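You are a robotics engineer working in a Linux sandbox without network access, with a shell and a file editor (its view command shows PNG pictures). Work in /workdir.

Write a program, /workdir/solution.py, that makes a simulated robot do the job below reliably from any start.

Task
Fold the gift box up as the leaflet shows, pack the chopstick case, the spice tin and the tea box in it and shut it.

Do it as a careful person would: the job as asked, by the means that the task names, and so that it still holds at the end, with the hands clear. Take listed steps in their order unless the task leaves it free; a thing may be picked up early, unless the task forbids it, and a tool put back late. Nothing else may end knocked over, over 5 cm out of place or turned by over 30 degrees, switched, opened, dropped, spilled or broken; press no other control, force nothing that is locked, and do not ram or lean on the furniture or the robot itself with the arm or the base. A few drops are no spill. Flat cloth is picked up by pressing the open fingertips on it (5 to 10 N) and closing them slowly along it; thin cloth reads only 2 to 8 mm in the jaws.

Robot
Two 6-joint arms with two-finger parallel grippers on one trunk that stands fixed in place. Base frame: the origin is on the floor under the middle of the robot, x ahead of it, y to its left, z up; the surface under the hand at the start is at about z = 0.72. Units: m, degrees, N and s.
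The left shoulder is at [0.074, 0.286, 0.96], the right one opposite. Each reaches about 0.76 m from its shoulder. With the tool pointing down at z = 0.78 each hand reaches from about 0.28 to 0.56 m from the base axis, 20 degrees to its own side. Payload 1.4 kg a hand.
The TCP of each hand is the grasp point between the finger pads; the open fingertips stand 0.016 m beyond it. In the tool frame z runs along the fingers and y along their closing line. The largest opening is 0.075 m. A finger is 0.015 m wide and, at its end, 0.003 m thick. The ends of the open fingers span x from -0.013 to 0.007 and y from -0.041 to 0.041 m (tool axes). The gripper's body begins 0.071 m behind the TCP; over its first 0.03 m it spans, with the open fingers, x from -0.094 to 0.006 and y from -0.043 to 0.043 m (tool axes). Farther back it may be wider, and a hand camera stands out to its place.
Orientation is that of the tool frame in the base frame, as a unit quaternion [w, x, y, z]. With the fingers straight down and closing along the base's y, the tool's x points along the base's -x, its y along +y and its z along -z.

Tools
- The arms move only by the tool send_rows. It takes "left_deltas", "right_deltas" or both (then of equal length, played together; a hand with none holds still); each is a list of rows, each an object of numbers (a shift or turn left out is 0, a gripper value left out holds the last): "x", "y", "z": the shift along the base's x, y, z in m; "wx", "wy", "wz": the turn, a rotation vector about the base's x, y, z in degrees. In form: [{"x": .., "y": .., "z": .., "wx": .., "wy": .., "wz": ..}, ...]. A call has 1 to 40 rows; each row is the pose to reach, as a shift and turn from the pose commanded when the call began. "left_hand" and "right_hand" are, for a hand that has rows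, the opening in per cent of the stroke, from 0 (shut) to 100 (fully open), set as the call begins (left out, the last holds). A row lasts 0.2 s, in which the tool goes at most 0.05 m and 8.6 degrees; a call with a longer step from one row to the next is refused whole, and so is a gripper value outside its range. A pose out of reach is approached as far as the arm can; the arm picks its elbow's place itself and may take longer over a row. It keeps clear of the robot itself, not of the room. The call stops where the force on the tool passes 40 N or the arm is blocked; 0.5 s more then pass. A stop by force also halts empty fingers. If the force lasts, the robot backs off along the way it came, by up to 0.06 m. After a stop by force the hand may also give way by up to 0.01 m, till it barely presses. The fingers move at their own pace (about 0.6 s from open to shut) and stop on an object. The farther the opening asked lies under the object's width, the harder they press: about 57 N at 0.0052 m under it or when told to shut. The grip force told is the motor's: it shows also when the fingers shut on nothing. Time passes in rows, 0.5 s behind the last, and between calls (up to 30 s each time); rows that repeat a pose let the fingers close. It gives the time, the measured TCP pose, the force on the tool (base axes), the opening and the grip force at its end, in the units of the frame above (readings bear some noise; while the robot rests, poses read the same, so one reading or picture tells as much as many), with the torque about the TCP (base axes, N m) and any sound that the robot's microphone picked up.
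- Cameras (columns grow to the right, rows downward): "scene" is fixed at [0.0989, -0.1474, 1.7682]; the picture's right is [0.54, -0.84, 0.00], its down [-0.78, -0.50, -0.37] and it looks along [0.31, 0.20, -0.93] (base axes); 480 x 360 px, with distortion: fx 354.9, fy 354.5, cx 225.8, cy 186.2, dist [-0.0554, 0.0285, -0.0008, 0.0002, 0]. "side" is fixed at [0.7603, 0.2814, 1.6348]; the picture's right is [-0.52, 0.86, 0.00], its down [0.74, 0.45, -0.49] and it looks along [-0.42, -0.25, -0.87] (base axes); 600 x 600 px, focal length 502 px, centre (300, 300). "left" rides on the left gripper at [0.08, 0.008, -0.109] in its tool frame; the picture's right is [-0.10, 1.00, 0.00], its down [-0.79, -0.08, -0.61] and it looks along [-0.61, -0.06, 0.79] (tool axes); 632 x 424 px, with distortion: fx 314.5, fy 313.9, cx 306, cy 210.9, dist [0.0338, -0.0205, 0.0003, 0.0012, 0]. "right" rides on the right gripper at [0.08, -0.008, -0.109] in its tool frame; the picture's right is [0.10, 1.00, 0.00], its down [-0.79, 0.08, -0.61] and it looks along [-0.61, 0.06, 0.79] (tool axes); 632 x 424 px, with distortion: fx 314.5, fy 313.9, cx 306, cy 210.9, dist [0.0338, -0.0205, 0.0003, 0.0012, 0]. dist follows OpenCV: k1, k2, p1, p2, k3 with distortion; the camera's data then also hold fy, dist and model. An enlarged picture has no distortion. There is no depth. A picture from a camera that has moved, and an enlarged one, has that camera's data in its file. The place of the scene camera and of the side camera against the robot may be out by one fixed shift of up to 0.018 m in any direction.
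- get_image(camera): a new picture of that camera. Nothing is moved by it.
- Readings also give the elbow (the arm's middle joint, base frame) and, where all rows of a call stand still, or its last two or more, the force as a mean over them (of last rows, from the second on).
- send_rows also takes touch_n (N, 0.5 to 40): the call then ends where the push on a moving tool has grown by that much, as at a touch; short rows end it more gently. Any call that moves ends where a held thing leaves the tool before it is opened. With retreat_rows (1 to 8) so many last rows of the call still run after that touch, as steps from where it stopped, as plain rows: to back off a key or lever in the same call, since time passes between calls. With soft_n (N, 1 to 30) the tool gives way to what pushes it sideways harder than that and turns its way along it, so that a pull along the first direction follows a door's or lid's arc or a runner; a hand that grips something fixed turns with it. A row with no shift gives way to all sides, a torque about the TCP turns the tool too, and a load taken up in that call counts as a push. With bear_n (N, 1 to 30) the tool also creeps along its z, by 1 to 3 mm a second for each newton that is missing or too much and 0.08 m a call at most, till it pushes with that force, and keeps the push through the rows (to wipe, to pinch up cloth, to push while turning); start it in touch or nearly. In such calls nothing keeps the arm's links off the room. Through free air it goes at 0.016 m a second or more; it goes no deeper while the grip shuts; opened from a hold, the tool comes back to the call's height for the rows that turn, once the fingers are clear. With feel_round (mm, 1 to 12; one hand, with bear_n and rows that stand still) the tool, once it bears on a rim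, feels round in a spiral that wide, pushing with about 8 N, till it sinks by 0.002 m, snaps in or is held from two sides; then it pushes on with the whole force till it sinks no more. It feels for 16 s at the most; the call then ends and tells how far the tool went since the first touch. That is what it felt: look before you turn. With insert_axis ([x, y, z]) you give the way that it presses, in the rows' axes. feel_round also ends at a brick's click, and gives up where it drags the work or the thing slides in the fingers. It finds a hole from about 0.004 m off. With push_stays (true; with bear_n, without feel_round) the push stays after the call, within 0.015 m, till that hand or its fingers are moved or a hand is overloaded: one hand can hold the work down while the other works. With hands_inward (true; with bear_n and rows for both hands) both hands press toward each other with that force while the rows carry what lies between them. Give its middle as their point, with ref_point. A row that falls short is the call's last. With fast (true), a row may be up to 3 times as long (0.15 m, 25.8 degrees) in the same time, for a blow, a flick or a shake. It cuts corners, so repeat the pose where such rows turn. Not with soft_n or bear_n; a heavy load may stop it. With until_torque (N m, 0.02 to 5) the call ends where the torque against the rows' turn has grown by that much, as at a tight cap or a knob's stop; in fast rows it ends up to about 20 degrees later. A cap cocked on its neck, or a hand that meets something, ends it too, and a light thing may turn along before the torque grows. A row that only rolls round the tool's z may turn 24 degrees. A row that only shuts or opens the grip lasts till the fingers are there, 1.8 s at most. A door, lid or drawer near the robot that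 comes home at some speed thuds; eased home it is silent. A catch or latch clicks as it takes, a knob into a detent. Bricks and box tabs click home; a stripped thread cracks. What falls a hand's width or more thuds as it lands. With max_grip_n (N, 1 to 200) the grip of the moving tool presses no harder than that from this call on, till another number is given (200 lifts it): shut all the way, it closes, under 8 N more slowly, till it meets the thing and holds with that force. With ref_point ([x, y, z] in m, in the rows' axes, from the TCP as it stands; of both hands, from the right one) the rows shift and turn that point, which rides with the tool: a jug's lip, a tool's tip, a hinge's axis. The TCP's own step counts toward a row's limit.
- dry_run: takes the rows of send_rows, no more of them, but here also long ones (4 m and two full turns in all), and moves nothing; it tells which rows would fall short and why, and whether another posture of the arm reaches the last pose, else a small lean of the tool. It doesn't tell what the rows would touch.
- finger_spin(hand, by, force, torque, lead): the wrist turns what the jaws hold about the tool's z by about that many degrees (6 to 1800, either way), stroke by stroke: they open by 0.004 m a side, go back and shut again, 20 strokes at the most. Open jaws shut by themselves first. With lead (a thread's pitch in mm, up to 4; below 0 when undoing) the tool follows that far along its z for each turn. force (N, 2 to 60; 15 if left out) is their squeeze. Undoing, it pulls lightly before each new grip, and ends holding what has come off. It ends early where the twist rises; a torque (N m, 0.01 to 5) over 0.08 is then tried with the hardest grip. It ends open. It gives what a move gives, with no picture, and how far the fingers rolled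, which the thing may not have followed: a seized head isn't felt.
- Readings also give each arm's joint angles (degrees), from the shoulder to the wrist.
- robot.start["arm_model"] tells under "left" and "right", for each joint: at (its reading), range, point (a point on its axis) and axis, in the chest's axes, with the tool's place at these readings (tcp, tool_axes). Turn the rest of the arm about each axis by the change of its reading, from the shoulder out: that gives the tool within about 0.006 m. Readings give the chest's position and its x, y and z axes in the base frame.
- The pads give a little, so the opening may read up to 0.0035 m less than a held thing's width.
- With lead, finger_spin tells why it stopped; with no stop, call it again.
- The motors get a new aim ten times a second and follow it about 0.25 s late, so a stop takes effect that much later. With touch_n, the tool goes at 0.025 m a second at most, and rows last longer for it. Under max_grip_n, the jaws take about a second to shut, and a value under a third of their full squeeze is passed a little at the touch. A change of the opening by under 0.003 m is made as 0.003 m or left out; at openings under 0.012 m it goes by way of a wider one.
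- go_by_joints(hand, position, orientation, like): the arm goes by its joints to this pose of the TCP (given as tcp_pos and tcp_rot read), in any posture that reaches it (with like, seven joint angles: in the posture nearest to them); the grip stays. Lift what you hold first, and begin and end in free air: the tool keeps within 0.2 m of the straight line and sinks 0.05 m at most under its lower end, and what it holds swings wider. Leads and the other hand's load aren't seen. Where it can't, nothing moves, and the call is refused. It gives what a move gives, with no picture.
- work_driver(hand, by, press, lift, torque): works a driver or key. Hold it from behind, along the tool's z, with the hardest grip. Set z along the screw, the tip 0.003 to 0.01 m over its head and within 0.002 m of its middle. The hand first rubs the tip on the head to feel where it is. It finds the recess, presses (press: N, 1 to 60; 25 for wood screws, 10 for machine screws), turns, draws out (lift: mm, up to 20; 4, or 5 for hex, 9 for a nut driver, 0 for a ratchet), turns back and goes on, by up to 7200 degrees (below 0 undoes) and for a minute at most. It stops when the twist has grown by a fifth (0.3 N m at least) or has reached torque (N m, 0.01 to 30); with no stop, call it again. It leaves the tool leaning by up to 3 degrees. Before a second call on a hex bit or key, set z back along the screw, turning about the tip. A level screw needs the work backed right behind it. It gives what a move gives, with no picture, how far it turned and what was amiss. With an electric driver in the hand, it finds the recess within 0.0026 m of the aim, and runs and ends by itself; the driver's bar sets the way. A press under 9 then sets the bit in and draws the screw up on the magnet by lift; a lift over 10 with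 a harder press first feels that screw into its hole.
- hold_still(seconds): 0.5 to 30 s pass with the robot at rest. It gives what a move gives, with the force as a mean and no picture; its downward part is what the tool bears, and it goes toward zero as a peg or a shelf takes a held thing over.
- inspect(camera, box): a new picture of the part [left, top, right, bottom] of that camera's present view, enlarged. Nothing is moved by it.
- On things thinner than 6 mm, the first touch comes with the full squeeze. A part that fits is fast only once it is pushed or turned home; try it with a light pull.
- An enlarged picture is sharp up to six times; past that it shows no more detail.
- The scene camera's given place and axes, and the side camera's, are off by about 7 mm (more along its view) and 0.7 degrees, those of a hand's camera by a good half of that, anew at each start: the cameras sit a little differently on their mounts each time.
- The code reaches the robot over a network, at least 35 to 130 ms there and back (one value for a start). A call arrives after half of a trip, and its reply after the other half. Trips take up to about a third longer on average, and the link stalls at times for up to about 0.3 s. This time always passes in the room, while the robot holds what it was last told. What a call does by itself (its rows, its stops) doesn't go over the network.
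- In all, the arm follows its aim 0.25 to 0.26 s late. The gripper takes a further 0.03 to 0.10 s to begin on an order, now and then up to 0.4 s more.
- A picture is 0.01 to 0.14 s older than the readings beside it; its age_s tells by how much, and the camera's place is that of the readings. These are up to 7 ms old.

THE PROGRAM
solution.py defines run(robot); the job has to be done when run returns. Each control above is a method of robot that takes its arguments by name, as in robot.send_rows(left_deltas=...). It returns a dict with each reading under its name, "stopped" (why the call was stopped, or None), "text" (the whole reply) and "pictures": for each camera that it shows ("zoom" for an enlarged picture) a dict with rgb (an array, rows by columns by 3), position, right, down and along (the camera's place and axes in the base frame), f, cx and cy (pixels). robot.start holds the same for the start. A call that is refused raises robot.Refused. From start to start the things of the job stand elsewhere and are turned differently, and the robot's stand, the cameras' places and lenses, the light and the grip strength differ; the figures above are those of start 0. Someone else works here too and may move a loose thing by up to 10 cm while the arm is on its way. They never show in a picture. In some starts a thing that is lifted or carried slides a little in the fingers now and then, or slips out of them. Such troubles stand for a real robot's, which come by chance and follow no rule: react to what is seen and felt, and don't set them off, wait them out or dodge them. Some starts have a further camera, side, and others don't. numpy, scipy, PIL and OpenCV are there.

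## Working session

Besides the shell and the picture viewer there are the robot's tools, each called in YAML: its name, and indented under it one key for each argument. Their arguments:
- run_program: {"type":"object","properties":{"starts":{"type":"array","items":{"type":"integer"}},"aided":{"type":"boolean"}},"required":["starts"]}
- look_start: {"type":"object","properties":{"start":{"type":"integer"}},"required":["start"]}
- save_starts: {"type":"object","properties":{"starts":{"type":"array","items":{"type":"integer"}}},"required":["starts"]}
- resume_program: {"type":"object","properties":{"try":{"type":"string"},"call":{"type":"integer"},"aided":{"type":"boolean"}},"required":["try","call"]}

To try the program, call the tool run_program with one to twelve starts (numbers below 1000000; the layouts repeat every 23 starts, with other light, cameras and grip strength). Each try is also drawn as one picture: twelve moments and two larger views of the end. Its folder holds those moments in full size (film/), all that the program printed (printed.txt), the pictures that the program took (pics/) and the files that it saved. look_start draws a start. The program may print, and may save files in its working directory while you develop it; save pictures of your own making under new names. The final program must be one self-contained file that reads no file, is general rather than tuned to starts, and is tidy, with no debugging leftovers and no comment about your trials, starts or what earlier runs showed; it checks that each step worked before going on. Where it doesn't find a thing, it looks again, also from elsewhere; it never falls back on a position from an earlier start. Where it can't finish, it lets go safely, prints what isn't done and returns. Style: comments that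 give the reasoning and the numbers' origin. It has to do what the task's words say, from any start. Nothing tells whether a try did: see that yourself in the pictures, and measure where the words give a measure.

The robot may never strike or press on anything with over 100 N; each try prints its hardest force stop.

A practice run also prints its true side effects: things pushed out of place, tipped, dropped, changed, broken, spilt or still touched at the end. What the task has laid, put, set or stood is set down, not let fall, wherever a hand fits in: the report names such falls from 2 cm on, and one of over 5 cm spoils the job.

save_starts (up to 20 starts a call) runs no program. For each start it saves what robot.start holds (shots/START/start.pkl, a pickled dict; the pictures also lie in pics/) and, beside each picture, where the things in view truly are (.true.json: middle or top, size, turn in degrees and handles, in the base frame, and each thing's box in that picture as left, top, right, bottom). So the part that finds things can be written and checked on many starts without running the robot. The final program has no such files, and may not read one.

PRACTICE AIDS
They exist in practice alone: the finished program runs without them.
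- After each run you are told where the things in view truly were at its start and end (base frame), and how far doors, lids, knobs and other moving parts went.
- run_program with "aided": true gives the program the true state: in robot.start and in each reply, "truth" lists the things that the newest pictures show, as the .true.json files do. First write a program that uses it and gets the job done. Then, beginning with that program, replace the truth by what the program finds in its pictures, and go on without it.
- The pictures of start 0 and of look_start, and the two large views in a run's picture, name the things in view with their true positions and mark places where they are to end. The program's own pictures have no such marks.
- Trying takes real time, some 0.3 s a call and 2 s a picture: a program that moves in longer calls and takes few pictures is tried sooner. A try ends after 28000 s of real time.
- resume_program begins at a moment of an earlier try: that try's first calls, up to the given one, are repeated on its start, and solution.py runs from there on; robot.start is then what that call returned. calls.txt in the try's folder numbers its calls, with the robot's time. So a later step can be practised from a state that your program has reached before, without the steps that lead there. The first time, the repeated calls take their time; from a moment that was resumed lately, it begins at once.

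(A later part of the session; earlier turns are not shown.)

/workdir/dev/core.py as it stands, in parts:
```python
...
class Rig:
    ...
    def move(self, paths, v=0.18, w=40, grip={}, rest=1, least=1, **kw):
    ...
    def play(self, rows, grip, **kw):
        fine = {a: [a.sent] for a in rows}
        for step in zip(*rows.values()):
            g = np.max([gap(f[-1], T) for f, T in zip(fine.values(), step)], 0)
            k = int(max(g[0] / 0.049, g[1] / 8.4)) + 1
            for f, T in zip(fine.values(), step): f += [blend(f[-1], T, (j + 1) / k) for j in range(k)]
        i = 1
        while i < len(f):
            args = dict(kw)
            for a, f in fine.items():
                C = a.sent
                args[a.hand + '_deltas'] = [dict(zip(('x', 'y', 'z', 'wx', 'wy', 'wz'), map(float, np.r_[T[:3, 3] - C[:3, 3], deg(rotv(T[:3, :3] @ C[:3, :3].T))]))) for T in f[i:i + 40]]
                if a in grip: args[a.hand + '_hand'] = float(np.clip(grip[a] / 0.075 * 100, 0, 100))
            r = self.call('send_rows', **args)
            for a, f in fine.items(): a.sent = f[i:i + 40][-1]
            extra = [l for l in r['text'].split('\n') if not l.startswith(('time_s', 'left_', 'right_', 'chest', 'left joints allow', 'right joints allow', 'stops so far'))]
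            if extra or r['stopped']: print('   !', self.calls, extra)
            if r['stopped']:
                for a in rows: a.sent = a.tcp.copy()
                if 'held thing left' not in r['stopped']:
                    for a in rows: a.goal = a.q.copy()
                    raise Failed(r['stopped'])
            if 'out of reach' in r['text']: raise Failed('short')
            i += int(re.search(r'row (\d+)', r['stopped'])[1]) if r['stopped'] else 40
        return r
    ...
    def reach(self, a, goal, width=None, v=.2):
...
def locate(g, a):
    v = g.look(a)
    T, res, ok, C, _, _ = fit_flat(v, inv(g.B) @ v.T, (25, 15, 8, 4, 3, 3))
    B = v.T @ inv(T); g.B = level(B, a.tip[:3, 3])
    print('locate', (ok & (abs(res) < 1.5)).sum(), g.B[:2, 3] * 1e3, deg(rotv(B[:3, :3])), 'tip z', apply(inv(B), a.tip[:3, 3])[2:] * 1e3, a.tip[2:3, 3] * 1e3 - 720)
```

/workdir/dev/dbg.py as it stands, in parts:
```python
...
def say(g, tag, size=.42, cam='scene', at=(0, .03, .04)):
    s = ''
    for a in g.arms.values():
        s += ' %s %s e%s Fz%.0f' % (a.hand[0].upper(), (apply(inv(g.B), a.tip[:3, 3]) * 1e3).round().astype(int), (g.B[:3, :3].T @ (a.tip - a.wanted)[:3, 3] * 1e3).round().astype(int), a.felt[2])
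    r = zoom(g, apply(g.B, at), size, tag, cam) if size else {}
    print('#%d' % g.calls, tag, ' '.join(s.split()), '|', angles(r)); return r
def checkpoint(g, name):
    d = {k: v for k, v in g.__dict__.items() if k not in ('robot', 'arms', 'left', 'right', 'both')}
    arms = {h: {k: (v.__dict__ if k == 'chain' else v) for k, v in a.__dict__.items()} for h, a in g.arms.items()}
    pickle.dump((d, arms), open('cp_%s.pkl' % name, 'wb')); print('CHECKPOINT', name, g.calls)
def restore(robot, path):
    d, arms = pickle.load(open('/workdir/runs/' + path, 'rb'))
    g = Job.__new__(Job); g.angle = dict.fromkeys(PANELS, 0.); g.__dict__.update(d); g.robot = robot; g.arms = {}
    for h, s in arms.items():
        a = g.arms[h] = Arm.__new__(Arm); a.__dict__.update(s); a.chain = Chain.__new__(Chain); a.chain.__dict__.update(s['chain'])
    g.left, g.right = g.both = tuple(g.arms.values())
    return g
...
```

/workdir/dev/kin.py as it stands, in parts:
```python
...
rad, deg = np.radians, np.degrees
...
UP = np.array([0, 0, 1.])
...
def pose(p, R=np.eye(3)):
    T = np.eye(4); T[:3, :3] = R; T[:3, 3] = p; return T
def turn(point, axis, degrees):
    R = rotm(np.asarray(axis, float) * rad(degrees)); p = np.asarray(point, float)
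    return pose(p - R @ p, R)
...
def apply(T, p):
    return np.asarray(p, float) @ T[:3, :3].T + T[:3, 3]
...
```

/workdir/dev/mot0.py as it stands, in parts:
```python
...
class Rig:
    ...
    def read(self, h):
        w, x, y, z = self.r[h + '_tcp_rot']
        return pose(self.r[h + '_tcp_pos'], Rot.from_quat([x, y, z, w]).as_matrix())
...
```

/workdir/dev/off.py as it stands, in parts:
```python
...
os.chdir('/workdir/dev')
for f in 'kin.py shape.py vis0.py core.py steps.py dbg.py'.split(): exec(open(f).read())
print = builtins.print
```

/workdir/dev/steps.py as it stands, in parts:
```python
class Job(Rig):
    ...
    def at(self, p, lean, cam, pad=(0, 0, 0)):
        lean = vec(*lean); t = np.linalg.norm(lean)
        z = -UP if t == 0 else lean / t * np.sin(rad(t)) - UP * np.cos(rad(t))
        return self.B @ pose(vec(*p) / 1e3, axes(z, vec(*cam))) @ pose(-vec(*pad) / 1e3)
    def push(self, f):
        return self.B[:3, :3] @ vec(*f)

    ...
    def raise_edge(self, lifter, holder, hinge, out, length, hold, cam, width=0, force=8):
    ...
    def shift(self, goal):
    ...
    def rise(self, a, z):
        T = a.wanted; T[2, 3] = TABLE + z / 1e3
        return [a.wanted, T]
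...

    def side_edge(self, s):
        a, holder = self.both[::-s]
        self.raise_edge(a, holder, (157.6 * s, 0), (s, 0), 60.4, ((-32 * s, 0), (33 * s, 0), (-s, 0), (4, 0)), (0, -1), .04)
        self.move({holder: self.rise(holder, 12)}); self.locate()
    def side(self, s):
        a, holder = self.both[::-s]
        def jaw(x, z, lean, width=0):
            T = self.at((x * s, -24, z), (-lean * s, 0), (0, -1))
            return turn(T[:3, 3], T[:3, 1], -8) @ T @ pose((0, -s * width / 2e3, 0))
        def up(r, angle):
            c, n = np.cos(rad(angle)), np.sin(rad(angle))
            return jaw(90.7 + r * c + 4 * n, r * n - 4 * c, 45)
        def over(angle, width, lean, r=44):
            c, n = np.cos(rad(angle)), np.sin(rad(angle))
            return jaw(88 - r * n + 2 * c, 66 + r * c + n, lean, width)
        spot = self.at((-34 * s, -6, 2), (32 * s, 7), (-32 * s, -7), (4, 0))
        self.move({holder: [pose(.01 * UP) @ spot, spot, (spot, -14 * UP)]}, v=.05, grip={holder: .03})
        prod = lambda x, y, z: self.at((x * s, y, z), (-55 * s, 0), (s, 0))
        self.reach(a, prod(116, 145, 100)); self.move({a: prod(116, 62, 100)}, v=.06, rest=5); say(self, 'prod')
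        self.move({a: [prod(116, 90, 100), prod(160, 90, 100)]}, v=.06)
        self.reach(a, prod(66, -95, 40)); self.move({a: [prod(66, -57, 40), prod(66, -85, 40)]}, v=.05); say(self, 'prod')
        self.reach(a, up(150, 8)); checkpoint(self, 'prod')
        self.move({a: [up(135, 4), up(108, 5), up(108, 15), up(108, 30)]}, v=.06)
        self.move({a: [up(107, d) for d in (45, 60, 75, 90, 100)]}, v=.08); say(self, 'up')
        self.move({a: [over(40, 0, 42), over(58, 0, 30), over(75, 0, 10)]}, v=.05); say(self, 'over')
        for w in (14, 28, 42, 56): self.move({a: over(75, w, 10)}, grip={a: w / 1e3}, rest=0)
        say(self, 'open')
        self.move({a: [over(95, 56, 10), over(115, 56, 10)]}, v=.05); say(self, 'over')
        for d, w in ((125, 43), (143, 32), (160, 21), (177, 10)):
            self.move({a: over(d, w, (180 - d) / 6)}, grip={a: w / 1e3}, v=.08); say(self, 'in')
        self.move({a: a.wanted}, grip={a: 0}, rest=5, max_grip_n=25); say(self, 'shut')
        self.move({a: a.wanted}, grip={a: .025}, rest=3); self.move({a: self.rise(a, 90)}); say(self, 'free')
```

```bash
cd /workdir/dev; python3 - <<'E'
s=open('steps.py').read()
i=s.index("    def side(self")
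s=s[:i]+'''    def prod(self, s):
        a, holder = self.both[::-s]
        spot = self.at((-34 * s, -6, 2), (32 * s, 7), (-32 * s, -7), (4, 0))
        self.move({holder: [pose(.01 * UP) @ spot, spot, (spot, -14 * UP)]}, v=.05, grip={holder: .03})
        prod = lambda x, y, z: self.at((x * s, y, z), (-55 * s, 0), (s, 0))
        self.reach(a, prod(116, 145, 100)); self.move({a: [prod(116, 68, 100), prod(116, 90, 100), prod(160, 90, 100)]}, v=.06)
        self.reach(a, prod(66, -95, 40)); self.move({a: [prod(66, -57, 40), prod(66, -85, 40)]}, v=.05); say(self, 'prod')
    def side(self, s):
        a, holder = self.both[::-s]
        def jaw(x, z, lean, width=0):
            T = self.at((x * s, -24, z), (-lean * s, 0), (0, -1))
            return turn(T[:3, 3], T[:3, 1], -8) @ T @ pose((0, -s * width / 2e3, 0))
        def up(r, angle):
            c, n = np.cos(rad(angle)), np.sin(rad(angle))
            return jaw(90.7 + r * c + 4 * n, r * n - 4 * c, 45)
        def over(angle, width, lean, force=3, r=39):
            c, n = np.cos(rad(angle)), np.sin(rad(angle))
            return jaw(89 - r * n + 3 * c, 63 + r * c + 2 * n, lean, width), self.push((-s * (force * max(c, 0) + force / 3), 0, -force * n))
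        self.reach(a, up(150, 8))
        self.move({a: [up(135, 4), up(108, 5), up(108, 15), up(106, 30)]}, v=.06)
        self.move({a: [up(100, d) for d in (45, 60, 75, 90, 100)]}, v=.08); say(self, 'up')
        self.move({a: [over(45, 0, 42)]}, v=.05); say(self, 'over')
        self.move({a: [over(60, 0, 30), over(75, 0, 10)]}, v=.05); say(self, 'over')
        for w in (13, 26, 38, 50): self.move({a: over(75, w, 10)}, grip={a: w / 1e3}, rest=0)
        say(self, 'open')
        self.move({a: [over(95, 50, 10), over(115, 50, 10)]}, v=.05); say(self, 'over')
        for d, w in ((125, 39), (143, 30), (160, 20), (177, 10)):
            self.move({a: over(d, w, (180 - d) / 6)}, grip={a: w / 1e3}, v=.08); say(self, 'in')
        self.move({a: a.wanted}, grip={a: 0}, rest=5, max_grip_n=25); say(self, 'shut')
        self.move({a: a.wanted}, grip={a: .025}, rest=3); self.move({a: self.rise(a, 90)}); say(self, 'free')
'''
open('steps.py','w').write(s)
s=open('core.py').read()
s=s.replace('''        fine = {a: [a.sent] for a in rows}
''','''        n = len(next(iter(rows.values()))); rows = {a: rows.get(a, [a.sent] * n) for a in self.both if a in rows or a.force.any()}
        fine = {a: [a.sent] for a in rows}
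''').replace("                for a in rows: a.sent = a.tcp.copy()\n","                for a in self.both: a.sent = a.tcp.copy()\n").replace("for a in rows: a.goal = a.q.copy()","for a in self.both: a.goal = a.q.copy(); a.force = np.zeros(3)")
open('core.py','w').write(s)
E
cat > e7.py <<'E'
Job.locate = true_locate
@guarded
def run(robot):
    g = restore(robot, '045_start4/cp_prod.pkl')
    g.side(-1); checkpoint(g, 'side')
E
./b
```

```text
(no output)
```

resume_program:
  try: "045_start4"
  call: 177
  aided: true

```text
start 4: the program ran to its end; ended at 350 s after 28 calls; force stops 0; side effects: gift box is still touched; gift box left inner is still touched; picture: runs/046_start4/film.png
truly, at the start (base frame, m): gift box middle [0.332, 0.069, 0.721], turned -90.0 degrees; chopstick case middle [0.431, 0.337, 0.728], turned 170.0 degrees; gift box inside top [0.336, 0.069, 0.722], turned -90.0 degrees; spice tin middle [0.288, -0.252, 0.729], turned 9.0 degrees; tea box middle [0.471, -0.228, 0.729], turned 17.0 degrees; gift box right inner wall middle [0.332, -0.119, 0.721], turned to 0.0 degrees (shut 90.0, open 0.0); gift box right wall top middle [0.332, -0.087, 0.721], turned to 0.0 degrees (shut 90.0, open 0.0); gift box right outer wall middle [0.332, -0.053, 0.721], turned to -0.0 degrees (shut 90.0, open 0.0); gift box left outer wall middle [0.333, 0.191, 0.721], turned to -0.0 degrees (shut 90.0, open 0.0); gift box left back ear middle [0.418, 0.182, 0.721], turned to 0.0 degrees (shut 90.0, open 0.0); gift box back wall middle [0.419, 0.068, 0.721], turned to -0.0 degrees (shut 90.0, open 0.0); gift box right front ear middle [0.247, -0.044, 0.721], turned to -0.0 degrees (shut 90.0, open 0.0); gift box left wall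 top middle [0.333, 0.224, 0.721], turned to 0.0 degrees (shut 90.0, open 0.0); gift box right back ear middle [0.417, -0.045, 0.721], turned to 0.0 degrees (shut 90.0, open 0.0); gift box left front ear middle [0.247, 0.182, 0.721], turned to -0.0 degrees (shut 90.0, open 0.0); gift box front wall middle [0.246, 0.069, 0.721], turned to 0.0 degrees (shut 90.0, open 0.0)
truly, at the end (base frame, m): gift box middle [0.373, 0.0, 0.721], turned -90.0 degrees; chopstick case middle [0.431, 0.337, 0.728], turned 170.0 degrees; gift box inside top [0.377, 0.0, 0.722], turned -90.0 degrees; spice tin middle [0.288, -0.252, 0.729], turned 9.0 degrees; tea box middle [0.407, -0.271, 0.729], turned 72.0 degrees; gift box left inner wall middle [0.374, 0.114, 0.797], turned to 72.3 degrees (shut 90.0, open 0.0); gift box right front ear middle [0.34, -0.089, 0.752], turned to 88.2 degrees (shut 90.0, open 0.0); gift box front wall middle [0.316, 0.001, 0.752], turned to 87.2 degrees (shut 90.0, open 0.0); gift box right back ear middle [0.41, -0.09, 0.755], turned to 86.5 degrees (shut 90.0, open 0.0); gift box left wall top middle [0.374, 0.131, 0.771], turned to 4.9 degrees (shut 90.0, open 0.0); gift box left front ear middle [0.341, 0.09, 0.752], turned to 86.8 degrees (shut 90.0, open 0.0); gift box right outer wall middle [0.372, -0.122, 0.721], turned to 0.1 degrees (shut 90.0, open 0.0); gift box back wall middle [0.435, 0.0, 0.751], turned to 78.7 degrees (shut 90.0, open 0.0); gift box left outer wall middle [0.374, 0.111, 0.745], turned to 51.4 degrees (shut 90.0, open 0.0); gift box left back ear middle [0.411, 0.087, 0.755], turned to 93.1 degrees (shut 90.0, open 0.0); gift box left lid wing middle [0.458, 0.106, 0.836], turned to 5.0 degrees (shut 90.0, open 0.0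)
truly, parts that move: gift box right inner wall turns from 90 (shut) to 0 (open) degrees: 0 at the start, 0 to 0.2 on the way, 0.2 at the end; gift box right wall top turns from 90 (shut) to 0 (open) degrees: 0 at the start, 0 to 0.1 on the way, 0.1 at the end; gift box right outer wall turns from 90 (shut) to 0 (open) degrees: -0 at the start, -0 to 0.2 on the way, 0.1 at the end; gift box left outer wall turns from 90 (shut) to 0 (open) degrees: -0 at the start, -0 to 90.4 on the way, 51.4 at the end; gift box left back ear turns from 90 (shut) to 0 (open) degrees: 0 at the start, 0 to 159.3 on the way, 93.1 at the end; gift box back wall turns from 90 (shut) to 0 (open) degrees: -0 at the start, -0 to 91.8 on the way, 78.7 at the end; gift box right front ear turns from 90 (shut) to 0 (open) degrees: -0 at the start, -0 to 88.2 on the way, 88.2 at the end; gift box left wall top turns from 90 (shut) to 0 (open) degrees: 0 at the start, -0.3 to 14.9 on the way, 4.9 at the end
```

```bash
cd /workdir; dev/last 4 400 prod over shut free
```

```text
046_start4
#181 up L [-77 -24 99] e[0 0 0] Fz2 R [34 -9 1] e[ 3 -3 -3] Fz19 | bw=79 fw=87 lbe=88 lfe=89 liw=37 llw=5 low=82 lwt=8 rbe=86 rfe=88 | box 373 0 -90 tilt 0
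#183 over L [-59 -25 91] e[ 5 -1 -1] Fz3 R [34 -9 1] e[ 3 -3 -3] Fz18 | bw=79 fw=87 lbe=90 lfe=90 liw=43 low=90 lwt=11 rbe=86 rfe=88 | box 373 0 -90 tilt 0
#185 over L [-42 -21 74] e[10 3 -2] Fz1 R [34 -9 1] e[ 3 -3 -3] Fz18 | bw=79 fw=87 lbe=89 lfe=89 liw=72 low=87 lwt=15 rbe=86 rfe=88 | box 373 0 -90 tilt 0
#190 open L [-66 -22 71] e[11 2 0] Fz0 R [34 -9 1] e[ 3 -3 -3] Fz18 | bw=79 fw=87 lbe=78 lfe=88 liw=102 low=45 lwt=13 rbe=86 rfe=88 | box 373 0 -90 tilt 0
#192 over L [-48 -21 70] e[29 3 26] Fz17 R [34 -9 1] e[ 3 -3 -3] Fz18 | bw=83 fw=87 lbe=124 lfe=92 liw=102 low=63 lwt=12 rbe=86 rfe=88 | box 373 0 -90 tilt 0
#194 in L [-48 -21 67] e[26 3 28] Fz18 R [34 -8 1] e[ 3 -3 -3] Fz18 | bw=85 fw=87 lbe=133 lfe=111 liw=103 low=66 lwt=11 rbe=86 rfe=88 | box 373 0 -90 tilt 0
#196 in L [-50 -20 64] e[28 4 32] Fz18 R [34 -8 1] e[ 3 -3 -3] Fz18 | bw=87 fw=88 lbe=143 lfe=118 liw=104 llw=5 low=68 lwt=10 rbe=86 rfe=88 | box 373 0 -90 tilt 0
#198 in L [-54 -20 62] e[29 4 35] Fz20 R [34 -8 1] e[ 3 -3 -3] Fz18 | bw=88 fw=88 lbe=149 lfe=120 liw=104 llw=5 low=70 lwt=10 rbe=86 rfe=88 | box 373 0 -90 tilt 0
#200 in L [-58 -19 61] e[31 4 37] Fz19 R [34 -8 1] e[ 3 -3 -3] Fz18 | bw=88 fw=87 lbe=152 lfe=88 liw=104 llw=5 low=70 lwt=10 rbe=86 rfe=88 | box 373 0 -90 tilt 0
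#202 shut L [-62 -20 59] e[27 4 35] Fz18 R [34 -8 1] e[ 3 -3 -3] Fz19 | bw=92 fw=87 lbe=159 lfe=88 liw=104 llw=5 low=72 lwt=10 rbe=86 rfe=88 | box 373 0 -90 tilt 0
#205 free L [-88 -19 93] e[0 4 3] Fz-2 R [34 -9 1] e[ 3 -3 -3] Fz20 | bw=79 fw=87 lbe=93 lfe=87 liw=72 llw=5 low=51 lwt=5 rbe=86 rfe=88 | box 373 0 -90 tilt 0
CHECKPOINT side 205
```

```bash
cd /workdir/dev
python3 - <<'E'
s=open('steps.py').read()
s=s.replace("self.raise_edge(a, holder, (157.6 * s, 0), (s, 0), 60.4, ((-32 * s, 0), (33 * s, 0), (-s, 0), (4, 0)), (0, -1), .04)","self.raise_edge(a, holder, (90.7 * s, 0), (s, 0), 127.3, ((-32 * s, 0), (33 * s, 0), (-s, 0), (4, 0)), (0, -1), .04, 3.2)")
i=s.index("        self.move({a: [up(100, d)"); j=s.index("        self.move({a: a.wanted}, grip={a: 0}")
s=s[:i]+'''        self.move({a: [up(106, d) for d in (45, 60, 75, 90, 98)]}, v=.08); say(self, 'up')
        self.move({a: [over(30, 0, 45), over(45, 0, 35)]}, v=.05); say(self, 'over')
        self.move({a: [over(55, 0, 20), over(62, 0, 5)]}, v=.05); say(self, 'over')
        for w in (14, 28, 42, 56): self.move({a: over(62, w, 5)}, grip={a: w / 1e3}, rest=0)
        say(self, 'open')
        self.move({a: [over(80, 56, 8), over(98, 56, 10), over(115, 56, 10)]}, v=.05); say(self, 'over')
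        for d, w in ((125, 45), (143, 34), (160, 22), (177, 10)):
            self.move({a: over(d, w, (180 - d) / 6)}, grip={a: w / 1e3}, v=.08); say(self, 'in')
'''+s[j:]
s=s.replace("force=3, r=39","force=2, r=47").replace("(force * max(c, 0) + force / 3)","force * max(c, 0)")
open('steps.py','w').write(s)
E
cat > e7.py <<'E'
Job.locate = true_locate
@guarded
def run(robot):
    g = restore(robot, '042_start4/cp_ears.pkl')
    g.side_edge(-1); g.prod(-1); checkpoint(g, 'prod'); g.side(-1); checkpoint(g, 'side')
E
./b
```

```text
(no output)
```

resume_program:
  try: "042_start4"
  call: 157
  aided: true

```text
start 4: the program ran to its end; ended at 349 s after 45 calls; force stops 0; side effects: gift box is still touched; picture: runs/047_start4/film.png
truly, at the start (base frame, m): gift box middle [0.332, 0.069, 0.721], turned -90.0 degrees; chopstick case middle [0.431, 0.337, 0.728], turned 170.0 degrees; gift box inside top [0.336, 0.069, 0.722], turned -90.0 degrees; spice tin middle [0.288, -0.252, 0.729], turned 9.0 degrees; tea box middle [0.471, -0.228, 0.729], turned 17.0 degrees; gift box right inner wall middle [0.332, -0.119, 0.721], turned to 0.0 degrees (shut 90.0, open 0.0); gift box right wall top middle [0.332, -0.087, 0.721], turned to 0.0 degrees (shut 90.0, open 0.0); gift box right outer wall middle [0.332, -0.053, 0.721], turned to -0.0 degrees (shut 90.0, open 0.0); gift box left outer wall middle [0.333, 0.191, 0.721], turned to -0.0 degrees (shut 90.0, open 0.0); gift box left back ear middle [0.418, 0.182, 0.721], turned to 0.0 degrees (shut 90.0, open 0.0); gift box back wall middle [0.419, 0.068, 0.721], turned to -0.0 degrees (shut 90.0, open 0.0); gift box right front ear middle [0.247, -0.044, 0.721], turned to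 -0.0 degrees (shut 90.0, open 0.0); gift box left wall top middle [0.333, 0.224, 0.721], turned to 0.0 degrees (shut 90.0, open 0.0); gift box right back ear middle [0.417, -0.045, 0.721], turned to 0.0 degrees (shut 90.0, open 0.0); gift box left front ear middle [0.247, 0.182, 0.721], turned to -0.0 degrees (shut 90.0, open 0.0); gift box front wall middle [0.246, 0.069, 0.721], turned to 0.0 degrees (shut 90.0, open 0.0)
truly, at the end (base frame, m): gift box middle [0.373, 0.0, 0.721], turned -90.0 degrees; chopstick case middle [0.431, 0.337, 0.728], turned 170.0 degrees; gift box inside top [0.377, 0.0, 0.722], turned -90.0 degrees; spice tin middle [0.288, -0.252, 0.729], turned 9.0 degrees; tea box middle [0.407, -0.271, 0.729], turned 72.0 degrees; gift box left inner wall middle [0.374, 0.104, 0.789], turned to 66.4 degrees (shut 90.0, open 0.0); gift box right front ear middle [0.34, -0.089, 0.752], turned to 88.2 degrees (shut 90.0, open 0.0); gift box front wall middle [0.315, 0.001, 0.752], turned to 87.1 degrees (shut 90.0, open 0.0); gift box right back ear middle [0.41, -0.09, 0.755], turned to 86.5 degrees (shut 90.0, open 0.0); gift box left wall top middle [0.374, 0.131, 0.772], turned to 33.3 degrees (shut 90.0, open 0.0); gift box left front ear middle [0.341, 0.09, 0.752], turned to 88.4 degrees (shut 90.0, open 0.0); gift box right outer wall middle [0.372, -0.122, 0.721], turned to 0.1 degrees (shut 90.0, open 0.0); gift box back wall middle [0.435, 0.0, 0.752], turned to 78.9 degrees (shut 90.0, open 0.0); gift box left outer wall middle [0.374, 0.111, 0.745], turned to 50.9 degrees (shut 90.0, open 0.0); gift box left back ear middle [0.411, 0.089, 0.755], turned to 88.6 degrees (shut 90.0, open 0.0); gift box left lid wing middle [0.458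, 0.106, 0.836], turned to 1.5 degrees (shut 90.0, open 0.0)
truly, parts that move: gift box right inner wall turns from 90 (shut) to 0 (open) degrees: 0 at the start, 0 to 0.2 on the way, 0.2 at the end; gift box right wall top turns from 90 (shut) to 0 (open) degrees: 0 at the start, 0 to 0.1 on the way, 0.1 at the end; gift box right outer wall turns from 90 (shut) to 0 (open) degrees: -0 at the start, -0 to 0.2 on the way, 0.1 at the end; gift box left outer wall turns from 90 (shut) to 0 (open) degrees: -0 at the start, -0 to 90.4 on the way, 50.9 at the end; gift box left back ear turns from 90 (shut) to 0 (open) degrees: 0 at the start, 0 to 91.2 on the way, 88.6 at the end; gift box back wall turns from 90 (shut) to 0 (open) degrees: -0 at the start, -0 to 80.8 on the way, 78.9 at the end; gift box right front ear turns from 90 (shut) to 0 (open) degrees: -0 at the start, -0 to 88.3 on the way, 88.2 at the end; gift box left wall top turns from 90 (shut) to 0 (open) degrees: 0 at the start, -1.1 to 61.6 on the way, 33.3 at the end
```

```bash
cd /workdir; dev/last 4 400 prod over shut free | sed 's/ R \[.*Fz[-0-9]* |/ |/; s/rbe.*//'
```

```text
047_start4
#160 locate bw=70 fw=80 lfe=88 lid=-8 
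#165 lifted 2 L [-162 7 105] e[ 8 3 -1] Fz-2 | bw=70 fw=80 lbe=88 lfe=88 liw=-1 lwt=-1 
#168 locate bw=70 fw=80 lbe=88 lfe=88 liw=-1 lid=-8 
#174 prod L [-67 -84 40] e[-2 0 0] Fz-3 | bw=79 fw=87 lbe=88 lfe=88 low=8 lwt=-1 lid=-6 
CHECKPOINT prod 174
#178 up L [-82 -24 104] e[-2 0 -2] Fz2 | bw=79 fw=87 lbe=90 lfe=90 liw=8 llw=2 low=90 lwt=9 
#180 over L [-55 -23 98] e[3 1 1] Fz-0 | bw=79 fw=87 lbe=91 lfe=91 liw=22 low=90 lwt=27 
#182 over L [-40 -21 86] e[ 9 3 -1] Fz1 | bw=79 fw=87 lbe=91 lfe=90 liw=22 low=90 lwt=47 
#187 open L [-69 -23 83] e[ 7 0 -1] Fz-0 | bw=79 fw=87 lbe=90 lfe=90 liw=19 low=89 lwt=48 
#189 over L [-73 -25 38] e[ 0 -1 -2] Fz3 | bw=79 fw=87 lbe=89 lfe=89 liw=58 low=88 lwt=62 
#191 in L [-72 -25 32] e[-1 -1 -2] Fz3 | bw=79 fw=87 lbe=90 lfe=89 liw=68 low=89 lwt=60 
#193 in L [-76 -24 25] e[-1 0 0] Fz3 | bw=79 fw=87 lbe=91 lfe=90 liw=89 low=90 lwt=57 
#195 in L [-82 -24 22] e[-1 0 3] Fz4 | bw=79 fw=87 lbe=90 lfe=90 liw=105 low=89 lwt=54 
#197 in L [-87 -23 21] e[1 1 5] Fz5 | bw=80 fw=87 lbe=90 lfe=90 liw=117 low=90 lwt=54 
#199 shut L [-90 -24 20] e[-2 0 4] Fz4 | bw=81 fw=87 lbe=90 lfe=90 liw=123 low=90 lwt=57 
#202 free L [-86 -19 92] e[1 4 2] Fz-2 | bw=79 fw=87 lbe=89 lfe=88 liw=66 llw=2 low=51 lwt=33 
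CHECKPOINT side 202
```

```bash
cd /workdir; head -3 runs/047_start4/out.txt; python3 dev/sheet.py 047 3 530 lifted 168 up 189 shut free
```

```text
#160 locate bw=70 fw=80 lfe=88 lid=-8 rbe=86 rfe=88 | box 372 -3 -90 tilt 0
#165 lifted 2 L [-162 7 105] e[ 8 3 -1] Fz-2 R [24 -3 2] e[ 0 -3 -2] Fz8 | bw=70 fw=80 lbe=88 lfe=88 liw=-1 lwt=-1 rbe=86 rfe=88 | box 372 0 -90 tilt 0
#168 locate bw=70 fw=80 lbe=88 lfe=88 liw=-1 lid=-8 rbe=86 rfe=88 | box 372 0 -90 tilt 0
```

View /workdir/dev/t.png

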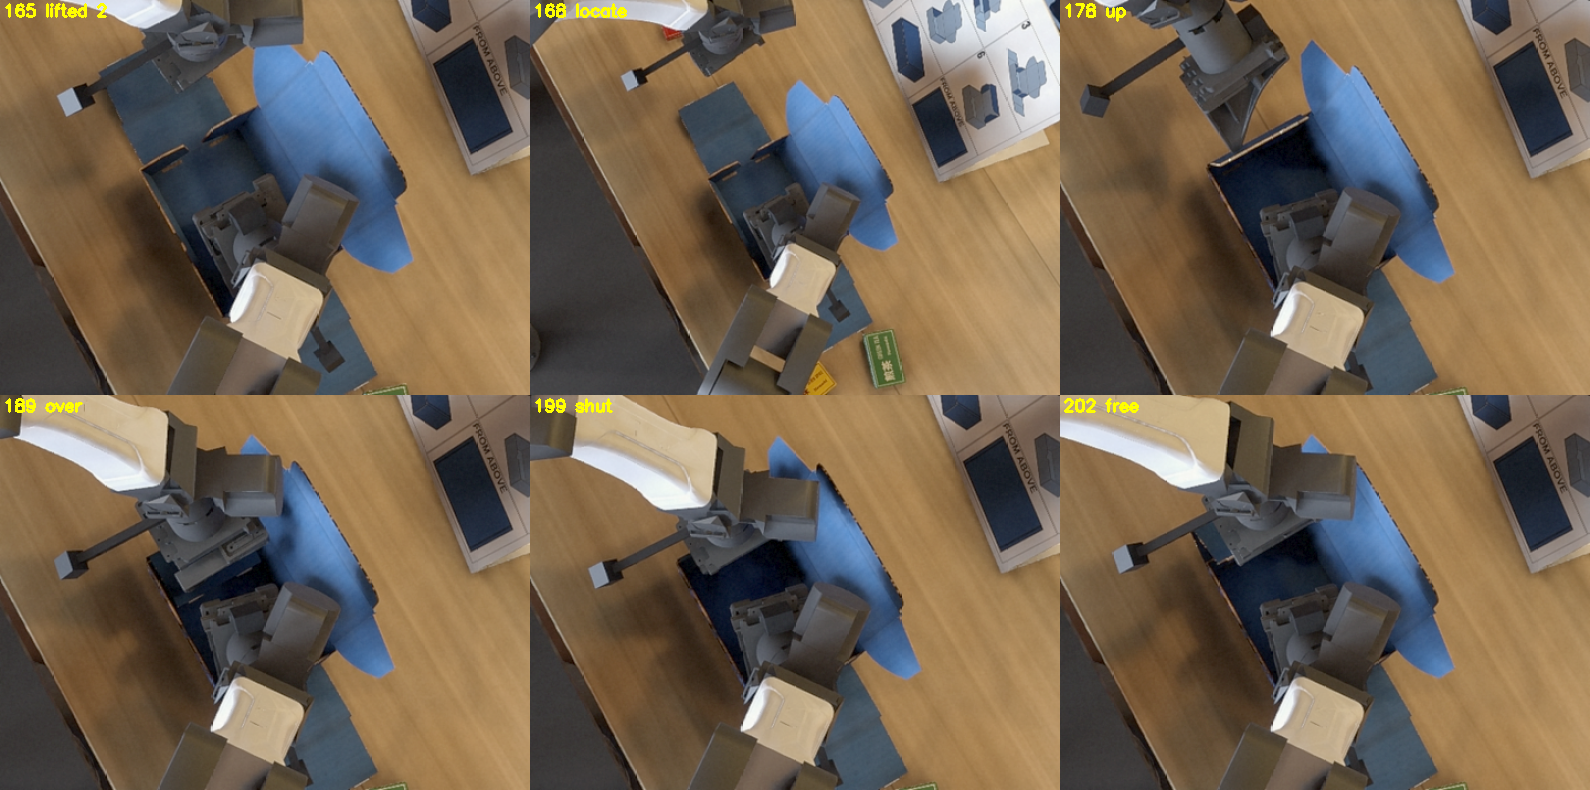

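```bash
cd /workdir/dev; python3 - <<'E'
s=open('steps.py').read()
i=s.index("    def side_edge(self"); j=s.index("        def up(r, angle)")
s=s[:i]+'''    def jaw(self, p, pitch, lean=0):
        T = self.at(p, (lean, 0), (0, -1))
        return turn(T[:3, 3], T[:3, 1], -pitch) @ T
    def clamp(self, s, ears):
        a = self.both[s > 0]
        for y, pitch in ((-26, 8), (28, 35))[:1 + ears]:
            if y > 0: self.move({a: a.wanted}, grip={a: .03}, rest=2); self.move({a: self.rise(a, 72)})
            self.reach(a, self.jaw((88.4 * s, y, 75), pitch), .04); self.move({a: self.jaw((88.4 * s, y, 36 if ears else 20), pitch)}, v=.1)
            self.move({a: a.wanted}, grip={a: 0}, rest=6, max_grip_n=6)
            if ears: self.move({a: (self.jaw((88.4 * s, .8 * y, 16), pitch), -6 * UP)}, v=.03)
            say(self, 'wiped')
        self.move({a: (a.wanted, -6 * UP)}, grip={a: 0}, rest=3, max_grip_n=45); say(self, 'clamp')
    def side(self, s, first):
        a, holder = self.both[::-s]
        def jaw(x, z, lean, width=0):
            return self.jaw((x * s, -24, z), 8, -lean * s) @ pose((0, -s * width / 2e3, 0))
'''+s[j:]
s=s.replace('''        self.reach(a, up(150, 8))
        self.move({a: [up(135, 4), up(108, 5), up(108, 15), up(106, 30)]}, v=.06)
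''','''        self.reach(a, up(155, 8), 0); self.clamp(-s, first); self.locate()
        level = holder.wanted, holder.force
        self.move({holder: (turn(apply(self.B, (-.091 * s, 0, 0)), self.B[:3, 1], -8 * s) @ level[0], level[1])}, w=10); say(self, 'tilt')
        self.move({a: [up(140, 3), up(110, 4)]}, v=.06)
        self.move({holder: level, a: up(110, 10)}, w=10)
        self.move({a: [up(108, 20), up(106, 30)]}, v=.06); say(self, 'under')
''')
open('steps.py','w').write(s)
E
cat > e7.py <<'E'
Job.locate = true_locate
@guarded
def run(robot):
    g = restore(robot, '042_start4/cp_ears.pkl')
    g.side(1, True); checkpoint(g, 'side')
E
./b
```

```text
(no output)
```

resume_program:
  try: "042_start4"
  call: 157
  aided: true

```text
start 4: the program ran to its end; ended at 332 s after 48 calls; force stops 0; side effects: gift box left back ear is still touched; picture: runs/048_start4/film.png
truly, at the start (base frame, m): gift box middle [0.332, 0.069, 0.721], turned -90.0 degrees; chopstick case middle [0.431, 0.337, 0.728], turned 170.0 degrees; gift box inside top [0.336, 0.069, 0.722], turned -90.0 degrees; spice tin middle [0.288, -0.252, 0.729], turned 9.0 degrees; tea box middle [0.471, -0.228, 0.729], turned 17.0 degrees; gift box right inner wall middle [0.332, -0.119, 0.721], turned to 0.0 degrees (shut 90.0, open 0.0); gift box right wall top middle [0.332, -0.087, 0.721], turned to 0.0 degrees (shut 90.0, open 0.0); gift box right outer wall middle [0.332, -0.053, 0.721], turned to -0.0 degrees (shut 90.0, open 0.0); gift box left outer wall middle [0.333, 0.191, 0.721], turned to -0.0 degrees (shut 90.0, open 0.0); gift box left back ear middle [0.418, 0.182, 0.721], turned to 0.0 degrees (shut 90.0, open 0.0); gift box back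 wall middle [0.419, 0.068, 0.721], turned to -0.0 degrees (shut 90.0, open 0.0); gift box right front ear middle [0.247, -0.044, 0.721], turned to -0.0 degrees (shut 90.0, open 0.0); gift box left wall top middle [0.333, 0.224, 0.721], turned to 0.0 degrees (shut 90.0, open 0.0); gift box right back ear middle [0.417, -0.045, 0.721], turned to 0.0 degrees (shut 90.0, open 0.0); gift box left front ear middle [0.247, 0.182, 0.721], turned to -0.0 degrees (shut 90.0, open 0.0); gift box front wall middle [0.246, 0.069, 0.721], turned to 0.0 degrees (shut 90.0, open 0.0)
truly, at the end (base frame, m): gift box middle [0.395, -0.013, 0.721], turned -88.0 degrees; chopstick case middle [0.431, 0.337, 0.728], turned 170.0 degrees; gift box inside top [0.399, -0.013, 0.722], turned -88.0 degrees; spice tin middle [0.288, -0.252, 0.729], turned 9.0 degrees; tea box middle [0.412, -0.252, 0.729], turned 72.0 degrees; gift box left back ear middle [0.425, 0.078, 0.752], turned to 87.2 degrees (shut 90.0, open 0.0); gift box left front ear middle [0.359, 0.076, 0.752], turned to 86.1 degrees (shut 90.0, open 0.0); gift box right inner wall middle [0.4, -0.117, 0.792], turned to 37.8 degrees (shut 90.0, open 0.0); gift box left outer wall middle [0.39, 0.109, 0.721], turned to 0.5 degrees (shut 90.0, open 0.0); gift box right wall top middle [0.401, -0.142, 0.771], turned to 55.0 degrees (shut 90.0, open 0.0); gift box left wall top middle [0.389, 0.142, 0.722], turned to -0.0 degrees (shut 90.0, open 0.0); gift box right front ear middle [0.366, -0.103, 0.752], turned to 88.3 degrees (shut 90.0, open 0.0); gift box right outer wall middle [0.4, -0.124, 0.745], turned to 50.4 degrees (shut 90.0, open 0.0); gift box right back ear middle [0.433, -0.101, 0.752], turned to 86.6 degrees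 (shut 90.0, open 0.0); gift box left lid wing middle [0.465, 0.096, 0.837], turned to 0.1 degrees (shut 90.0, open 0.0); gift box back wall middle [0.454, -0.011, 0.752], turned to 85.4 degrees (shut 90.0, open 0.0)
truly, parts that move: gift box right inner wall turns from 90 (shut) to 0 (open) degrees: 0 at the start, 0 to 71.8 on the way, 37.8 at the end; gift box right wall top turns from 90 (shut) to 0 (open) degrees: 0 at the start, 0 to 97.1 on the way, 55 at the end; gift box right outer wall turns from 90 (shut) to 0 (open) degrees: -0 at the start, -0.3 to 90.4 on the way, 50.4 at the end; gift box left outer wall turns from 90 (shut) to 0 (open) degrees: -0 at the start, -0 to 8.7 on the way, 0.5 at the end; gift box left back ear turns from 90 (shut) to 0 (open) degrees: 0 at the start, 0 to 93.8 on the way, 87.2 at the end; gift box back wall turns from 90 (shut) to 0 (open) degrees: -0 at the start, -0 to 85.4 on the way, 85.4 at the end; gift box right front ear turns from 90 (shut) to 0 (open) degrees: -0 at the start, -0 to 90.1 on the way, 88.3 at the end; gift box left wall top turns from 90 (shut) to 0 (open) degrees: 0 at the start, 0 to 0 on the way, -0 at the end
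```

```bash
cd /workdir; dev/last 4 400 wiped tilt under up open shut free
```

```text
048_start4
#163 wiped L [-86 -15 27] e[ 2 6 11] Fz14 R [245 -25 17] e[ 0 0 -1] Fz3 | bw=70 fw=92 lbe=88 lfe=90 low=1 | box 372 -5 -90 tilt 0
#170 wiped L [-83 35 27] e[ 5 13 11] Fz11 R [245 -24 17] e[ 1 0 -1] Fz3 | bw=85 fw=88 lbe=88 lfe=88 lid=-7 | box 394 -14 -87 tilt 0
#172 clamp L [-83 35 27] e[ 5 12 11] Fz11 R [245 -24 17] e[ 1 0 -1] Fz2 | bw=85 fw=88 lbe=88 lfe=88 lid=-7 | box 394 -14 -87 tilt 0
#173 locate bw=85 fw=88 lbe=88 lfe=88 lid=-7 | box 394 -14 -87 tilt 0
#175 tilt L [-98 17 25] e[ 3 11 10] Fz6 R [231 -59 17] e[ 0 0 -1] Fz2 | bw=85 fw=87 lbe=87 lfe=88 low=9 lid=-7 | box 394 -13 -87 tilt 9
#179 under L [-93 19 27] e[ 6 13 10] Fz10 R [186 -24 49] e[ 2 0 -1] Fz-2 | bw=85 lbe=87 lfe=88 low=1 rfe=88 riw=9 row=23 rwt=10 | box 395 -14 -87 tilt 1
#181 up L [-93 19 27] e[ 6 13 10] Fz10 R [ 81 -25 102] e[ 2 -1 -3] Fz2 | lbe=88 lfe=88 low=1 rbe=90 rfe=90 riw=6 rlw=-1 row=90 rwt=7 | box 394 -13 -88 tilt 1
#183 over L [-93 20 27] e[ 5 14 10] Fz10 R [ 57 -26 97] e[-1 -2 0] Fz-2 | bw=85 lbe=94 lfe=88 low=1 rbe=90 rfe=90 riw=13 rlw=-2 row=90 rwt=24 | box 385 -7 -94 tilt 1
#185 over L [-92 20 27] e[ 6 14 11] Fz10 R [ 44 -25 86] e[-5 -1 -1] Fz2 | bw=85 fw=87 lbe=94 lfe=87 low=1 rbe=90 rfe=90 riw=12 row=90 rwt=50 | box 385 -7 -94 tilt 0
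#190 open L [-93 20 26] e[ 6 14 10] Fz10 R [ 71 -25 83] e[-6 0 -1] Fz-1 | bw=85 lbe=93 lfe=87 low=1 rbe=89 rfe=89 riw=10 rlw=-2 row=89 rwt=53 | box 386 -7 -94 tilt 0
#192 over L [-93 20 26] e[ 5 14 10] Fz9 R [ 67 -22 46] e[-6 2 5] Fz6 | bw=85 fw=87 lbe=93 lfe=87 low=1 rbe=96 rfe=89 riw=28 row=88 rwt=82 | box 386 -7 -94 tilt 0
   ! 193 ['the right forearm leant on something, up to 4 N']
#194 in L [-93 20 27] e[ 5 14 10] Fz9 R [ 66 -17 40] e[-5 7 6] Fz4 | bw=85 fw=87 lbe=92 lfe=86 low=1 rbe=91 rfe=89 riw=43 row=87 rwt=78 | box 388 -8 -92 tilt 0
   ! 195 ['the right forearm leant on something, up to 5 N']
#196 in L [-94 20 27] e[ 5 14 10] Fz9 R [ 71 -11 32] e[-4 13 7] Fz3 | bw=85 fw=87 lbe=89 lfe=86 low=1 rbe=89 rfe=89 riw=49 row=88 rwt=87 | box 393 -11 -89 tilt 0
   ! 197 ['the right forearm leant on something, up to 4 N']
#198 in L [-94 20 27] e[ 5 14 10] Fz10 R [ 76 -10 28] e[-6 15 9] Fz4 | bw=85 fw=87 lbe=88 lfe=86 low=1 rbe=90 rfe=89 riw=55 row=89 rwt=97 | box 393 -12 -89 tilt 0
#200 in L [-94 20 26] e[ 5 14 10] Fz10 R [ 80 -10 26] e[-8 14 10] Fz4 | bw=85 fw=87 lbe=88 lfe=86 low=1 rbe=89 rfe=90 riw=70 row=89 rwt=96 | box 393 -12 -89 tilt 0
#202 shut L [-94 20 26] e[ 5 14 10] Fz10 R [ 80 -10 26] e[-9 14 10] Fz4 | bw=85 fw=87 lbe=88 lfe=86 low=1 rbe=89 rfe=89 riw=72 row=89 rwt=95 | box 393 -12 -89 tilt 0
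#205 free L [-94 20 26] e[ 5 14 10] Fz10 R [ 89 -24 93] e[0 1 3] Fz-3 | bw=85 lbe=87 lfe=86 rbe=87 rfe=88 riw=38 row=50 rwt=55 | box 395 -13 -88 tilt 0
CHECKPOINT side 205
```

View /workdir/dev/t.png

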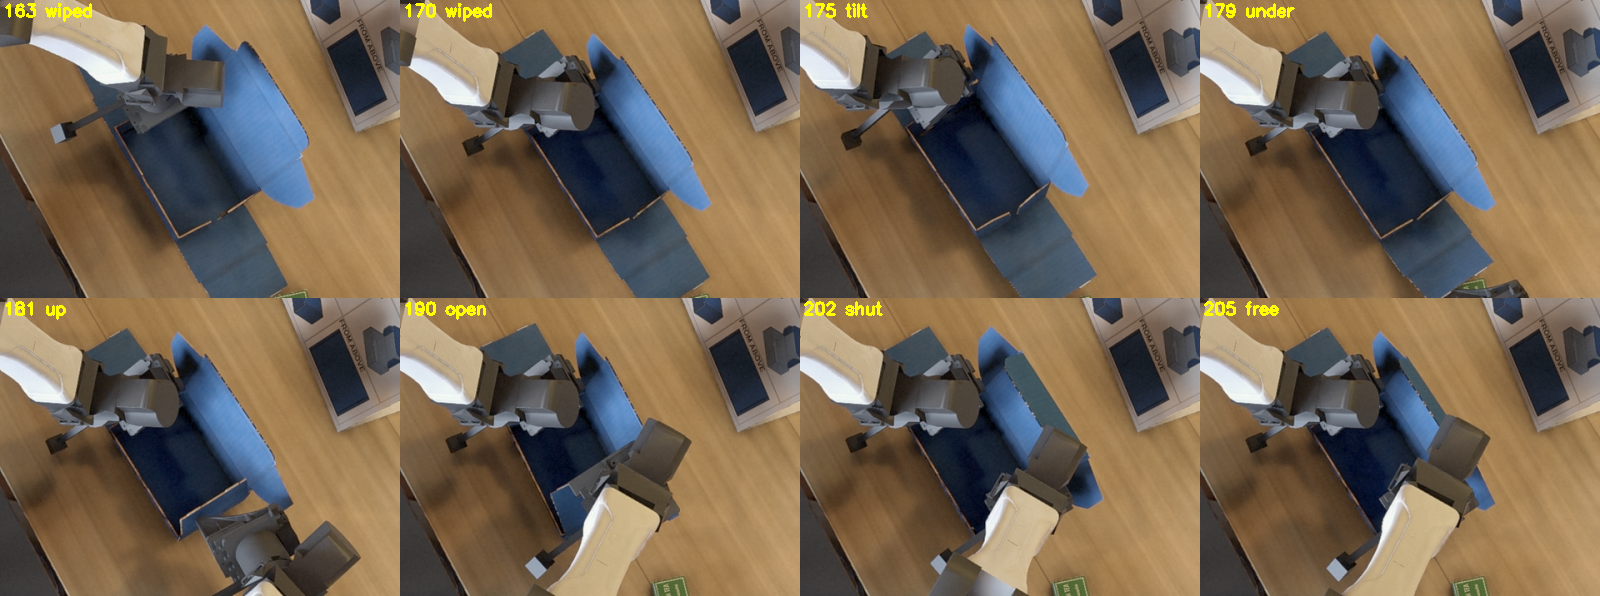

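```bash
cd /workdir/dev; python3 - <<'E'
s=open('steps.py').read()
i=s.index("    def clamp(self"); j=s.index("    def side(self")
s=s[:i]+'''    def clamp(self, s, ears):
        a, holder = self.both[::-s]
        spot = lambda z: self.jaw((-88.4 * s, 10, z), 30)
        self.reach(holder, spot(78), .04); self.move({holder: spot(14)}, v=.1)
        if ears:
            self.move({holder: [spot(5), (spot(3), -10 * UP)]}, grip={holder: .025}, v=.03)
            prod = lambda x, y, z: self.at((x * s, y, z), (-55 * s, 0), (s, 0))
            self.reach(a, prod(66, -95, 40), 0); self.move({a: [prod(66, -60, 40), prod(66, -85, 40)]}, v=.05)
            self.reach(a, prod(116, 145, 100)); self.move({a: prod(116, 64, 100)}, v=.06); say(self, 'prod')
            self.move({holder: spot(7)})
        self.move({holder: spot(7)}, grip={holder: 0}, rest=5, max_grip_n=45); say(self, 'clamp')
        if ears: self.move({a: [prod(116, 85, 100), prod(160, 85, 100)]})
'''+s[j:]
s=s.replace("self.jaw((x * s, -24, z), 8, -lean * s)","self.jaw((x * s, 0, z), 28, -lean * s)")
s=s.replace("self.reach(a, up(155, 8), 0); self.clamp(-s, first); self.locate()\n        level = holder.wanted, holder.force","self.clamp(s, first); self.locate(); self.reach(a, up(155, 8), 0)\n        level = holder.wanted, -12 * UP")
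s=s.replace("@ level[0], level[1])}, w=10)","@ level[0], -4 * UP)}, w=10)")
s=s.replace("rest=5, max_grip_n=25); say(self, 'shut')","rest=8, max_grip_n=45); say(self, 'shut %.1f' % (a.width * 1e3))")
open('steps.py','w').write(s)
E
cat > e7.py <<'E'
Job.locate = true_locate
@guarded
def run(robot):
    g = restore(robot, '042_start4/cp_ears.pkl')
    g.shift(pose([.022,0,0]) @ g.B); checkpoint(g, 'ears'); g.side(1, True); checkpoint(g, 'side')
E
./b
```

```text
(no output)
```

resume_program:
  try: "042_start4"
  call: 157
  aided: true

```text
start 4: the program ran to its end; ended at 299 s after 11 calls; force stops 0; side effects: none; picture: runs/049_start4/film.png
truly, at the start (base frame, m): gift box middle [0.332, 0.069, 0.721], turned -90.0 degrees; chopstick case middle [0.431, 0.337, 0.728], turned 170.0 degrees; gift box inside top [0.336, 0.069, 0.722], turned -90.0 degrees; spice tin middle [0.288, -0.252, 0.729], turned 9.0 degrees; tea box middle [0.471, -0.228, 0.729], turned 17.0 degrees; gift box right inner wall middle [0.332, -0.119, 0.721], turned to 0.0 degrees (shut 90.0, open 0.0); gift box right wall top middle [0.332, -0.087, 0.721], turned to 0.0 degrees (shut 90.0, open 0.0); gift box right outer wall middle [0.332, -0.053, 0.721], turned to -0.0 degrees (shut 90.0, open 0.0); gift box left outer wall middle [0.333, 0.191, 0.721], turned to -0.0 degrees (shut 90.0, open 0.0); gift box left back ear middle [0.418, 0.182, 0.721], turned to 0.0 degrees (shut 90.0, open 0.0); gift box back wall middle [0.419, 0.068, 0.721], turned to -0.0 degrees (shut 90.0, open 0.0); gift box right front ear middle [0.247, -0.044, 0.721], turned to -0.0 degrees (shut 90.0, open 0.0); gift box left wall top middle [0.333, 0.224, 0.721], turned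 to 0.0 degrees (shut 90.0, open 0.0); gift box right back ear middle [0.417, -0.045, 0.721], turned to 0.0 degrees (shut 90.0, open 0.0); gift box left front ear middle [0.247, 0.182, 0.721], turned to -0.0 degrees (shut 90.0, open 0.0); gift box front wall middle [0.246, 0.069, 0.721], turned to 0.0 degrees (shut 90.0, open 0.0)
truly, at the end (base frame, m): gift box middle [0.394, -0.004, 0.721], turned -90.0 degrees; chopstick case middle [0.431, 0.337, 0.728], turned 170.0 degrees; gift box inside top [0.398, -0.004, 0.722], turned -90.0 degrees; spice tin middle [0.288, -0.252, 0.729], turned 9.0 degrees; tea box middle [0.407, -0.271, 0.729], turned 72.0 degrees; gift box front wall middle [0.336, -0.004, 0.752], turned to 87.2 degrees (shut 90.0, open 0.0); gift box right front ear middle [0.362, -0.093, 0.752], turned to 88.2 degrees (shut 90.0, open 0.0); gift box left inner wall middle [0.393, 0.184, 0.721], turned to 0.0 degrees (shut 90.0, open 0.0); gift box left wall top middle [0.393, 0.151, 0.721], turned to -0.0 degrees (shut 90.0, open 0.0); gift box left back ear middle [0.437, 0.085, 0.757], turned to 88.5 degrees (shut 90.0, open 0.0); gift box left front ear middle [0.361, 0.085, 0.752], turned to 88.4 degrees (shut 90.0, open 0.0); gift box left lid wing middle [0.498, 0.102, 0.828], turned to 0.1 degrees (shut 90.0, open 0.0); gift box left outer wall middle [0.393, 0.118, 0.721], turned to 0.0 degrees (shut 90.0, open 0.0); gift box right back ear middle [0.438, -0.094, 0.757], turned to 86.4 degrees (shut 90.0, open 0.0); gift box back wall middle [0.461, -0.004, 0.75], turned to 69.1 degrees (shut 90.0, open 0.0); gift box lid middle [0.498, -0.003, 0.827], turned to -7.6 degrees (shut 90.0, open 0.0)
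truly, parts that move: gift box right inner wall turns from 90 (shut) to 0 (open) degrees: 0 at the start, 0 to 0.2 on the way, 0.2 at the end; gift box right wall top turns from 90 (shut) to 0 (open) degrees: 0 at the start, 0 to 0.1 on the way, 0.1 at the end; gift box right outer wall turns from 90 (shut) to 0 (open) degrees: -0 at the start, -0 to 0.2 on the way, 0.2 at the end; gift box left outer wall turns from 90 (shut) to 0 (open) degrees: -0 at the start, -0 to 0.1 on the way, 0 at the end; gift box left back ear turns from 90 (shut) to 0 (open) degrees: 0 at the start, 0 to 88.6 on the way, 88.5 at the end; gift box back wall turns from 90 (shut) to 0 (open) degrees: -0 at the start, -0 to 70.1 on the way, 69.1 at the end; gift box right front ear turns from 90 (shut) to 0 (open) degrees: -0 at the start, -0 to 88.3 on the way, 88.2 at the end; gift box left wall top turns from 90 (shut) to 0 (open) degrees: 0 at the start, 0 to 0 on the way, -0 at the end
```

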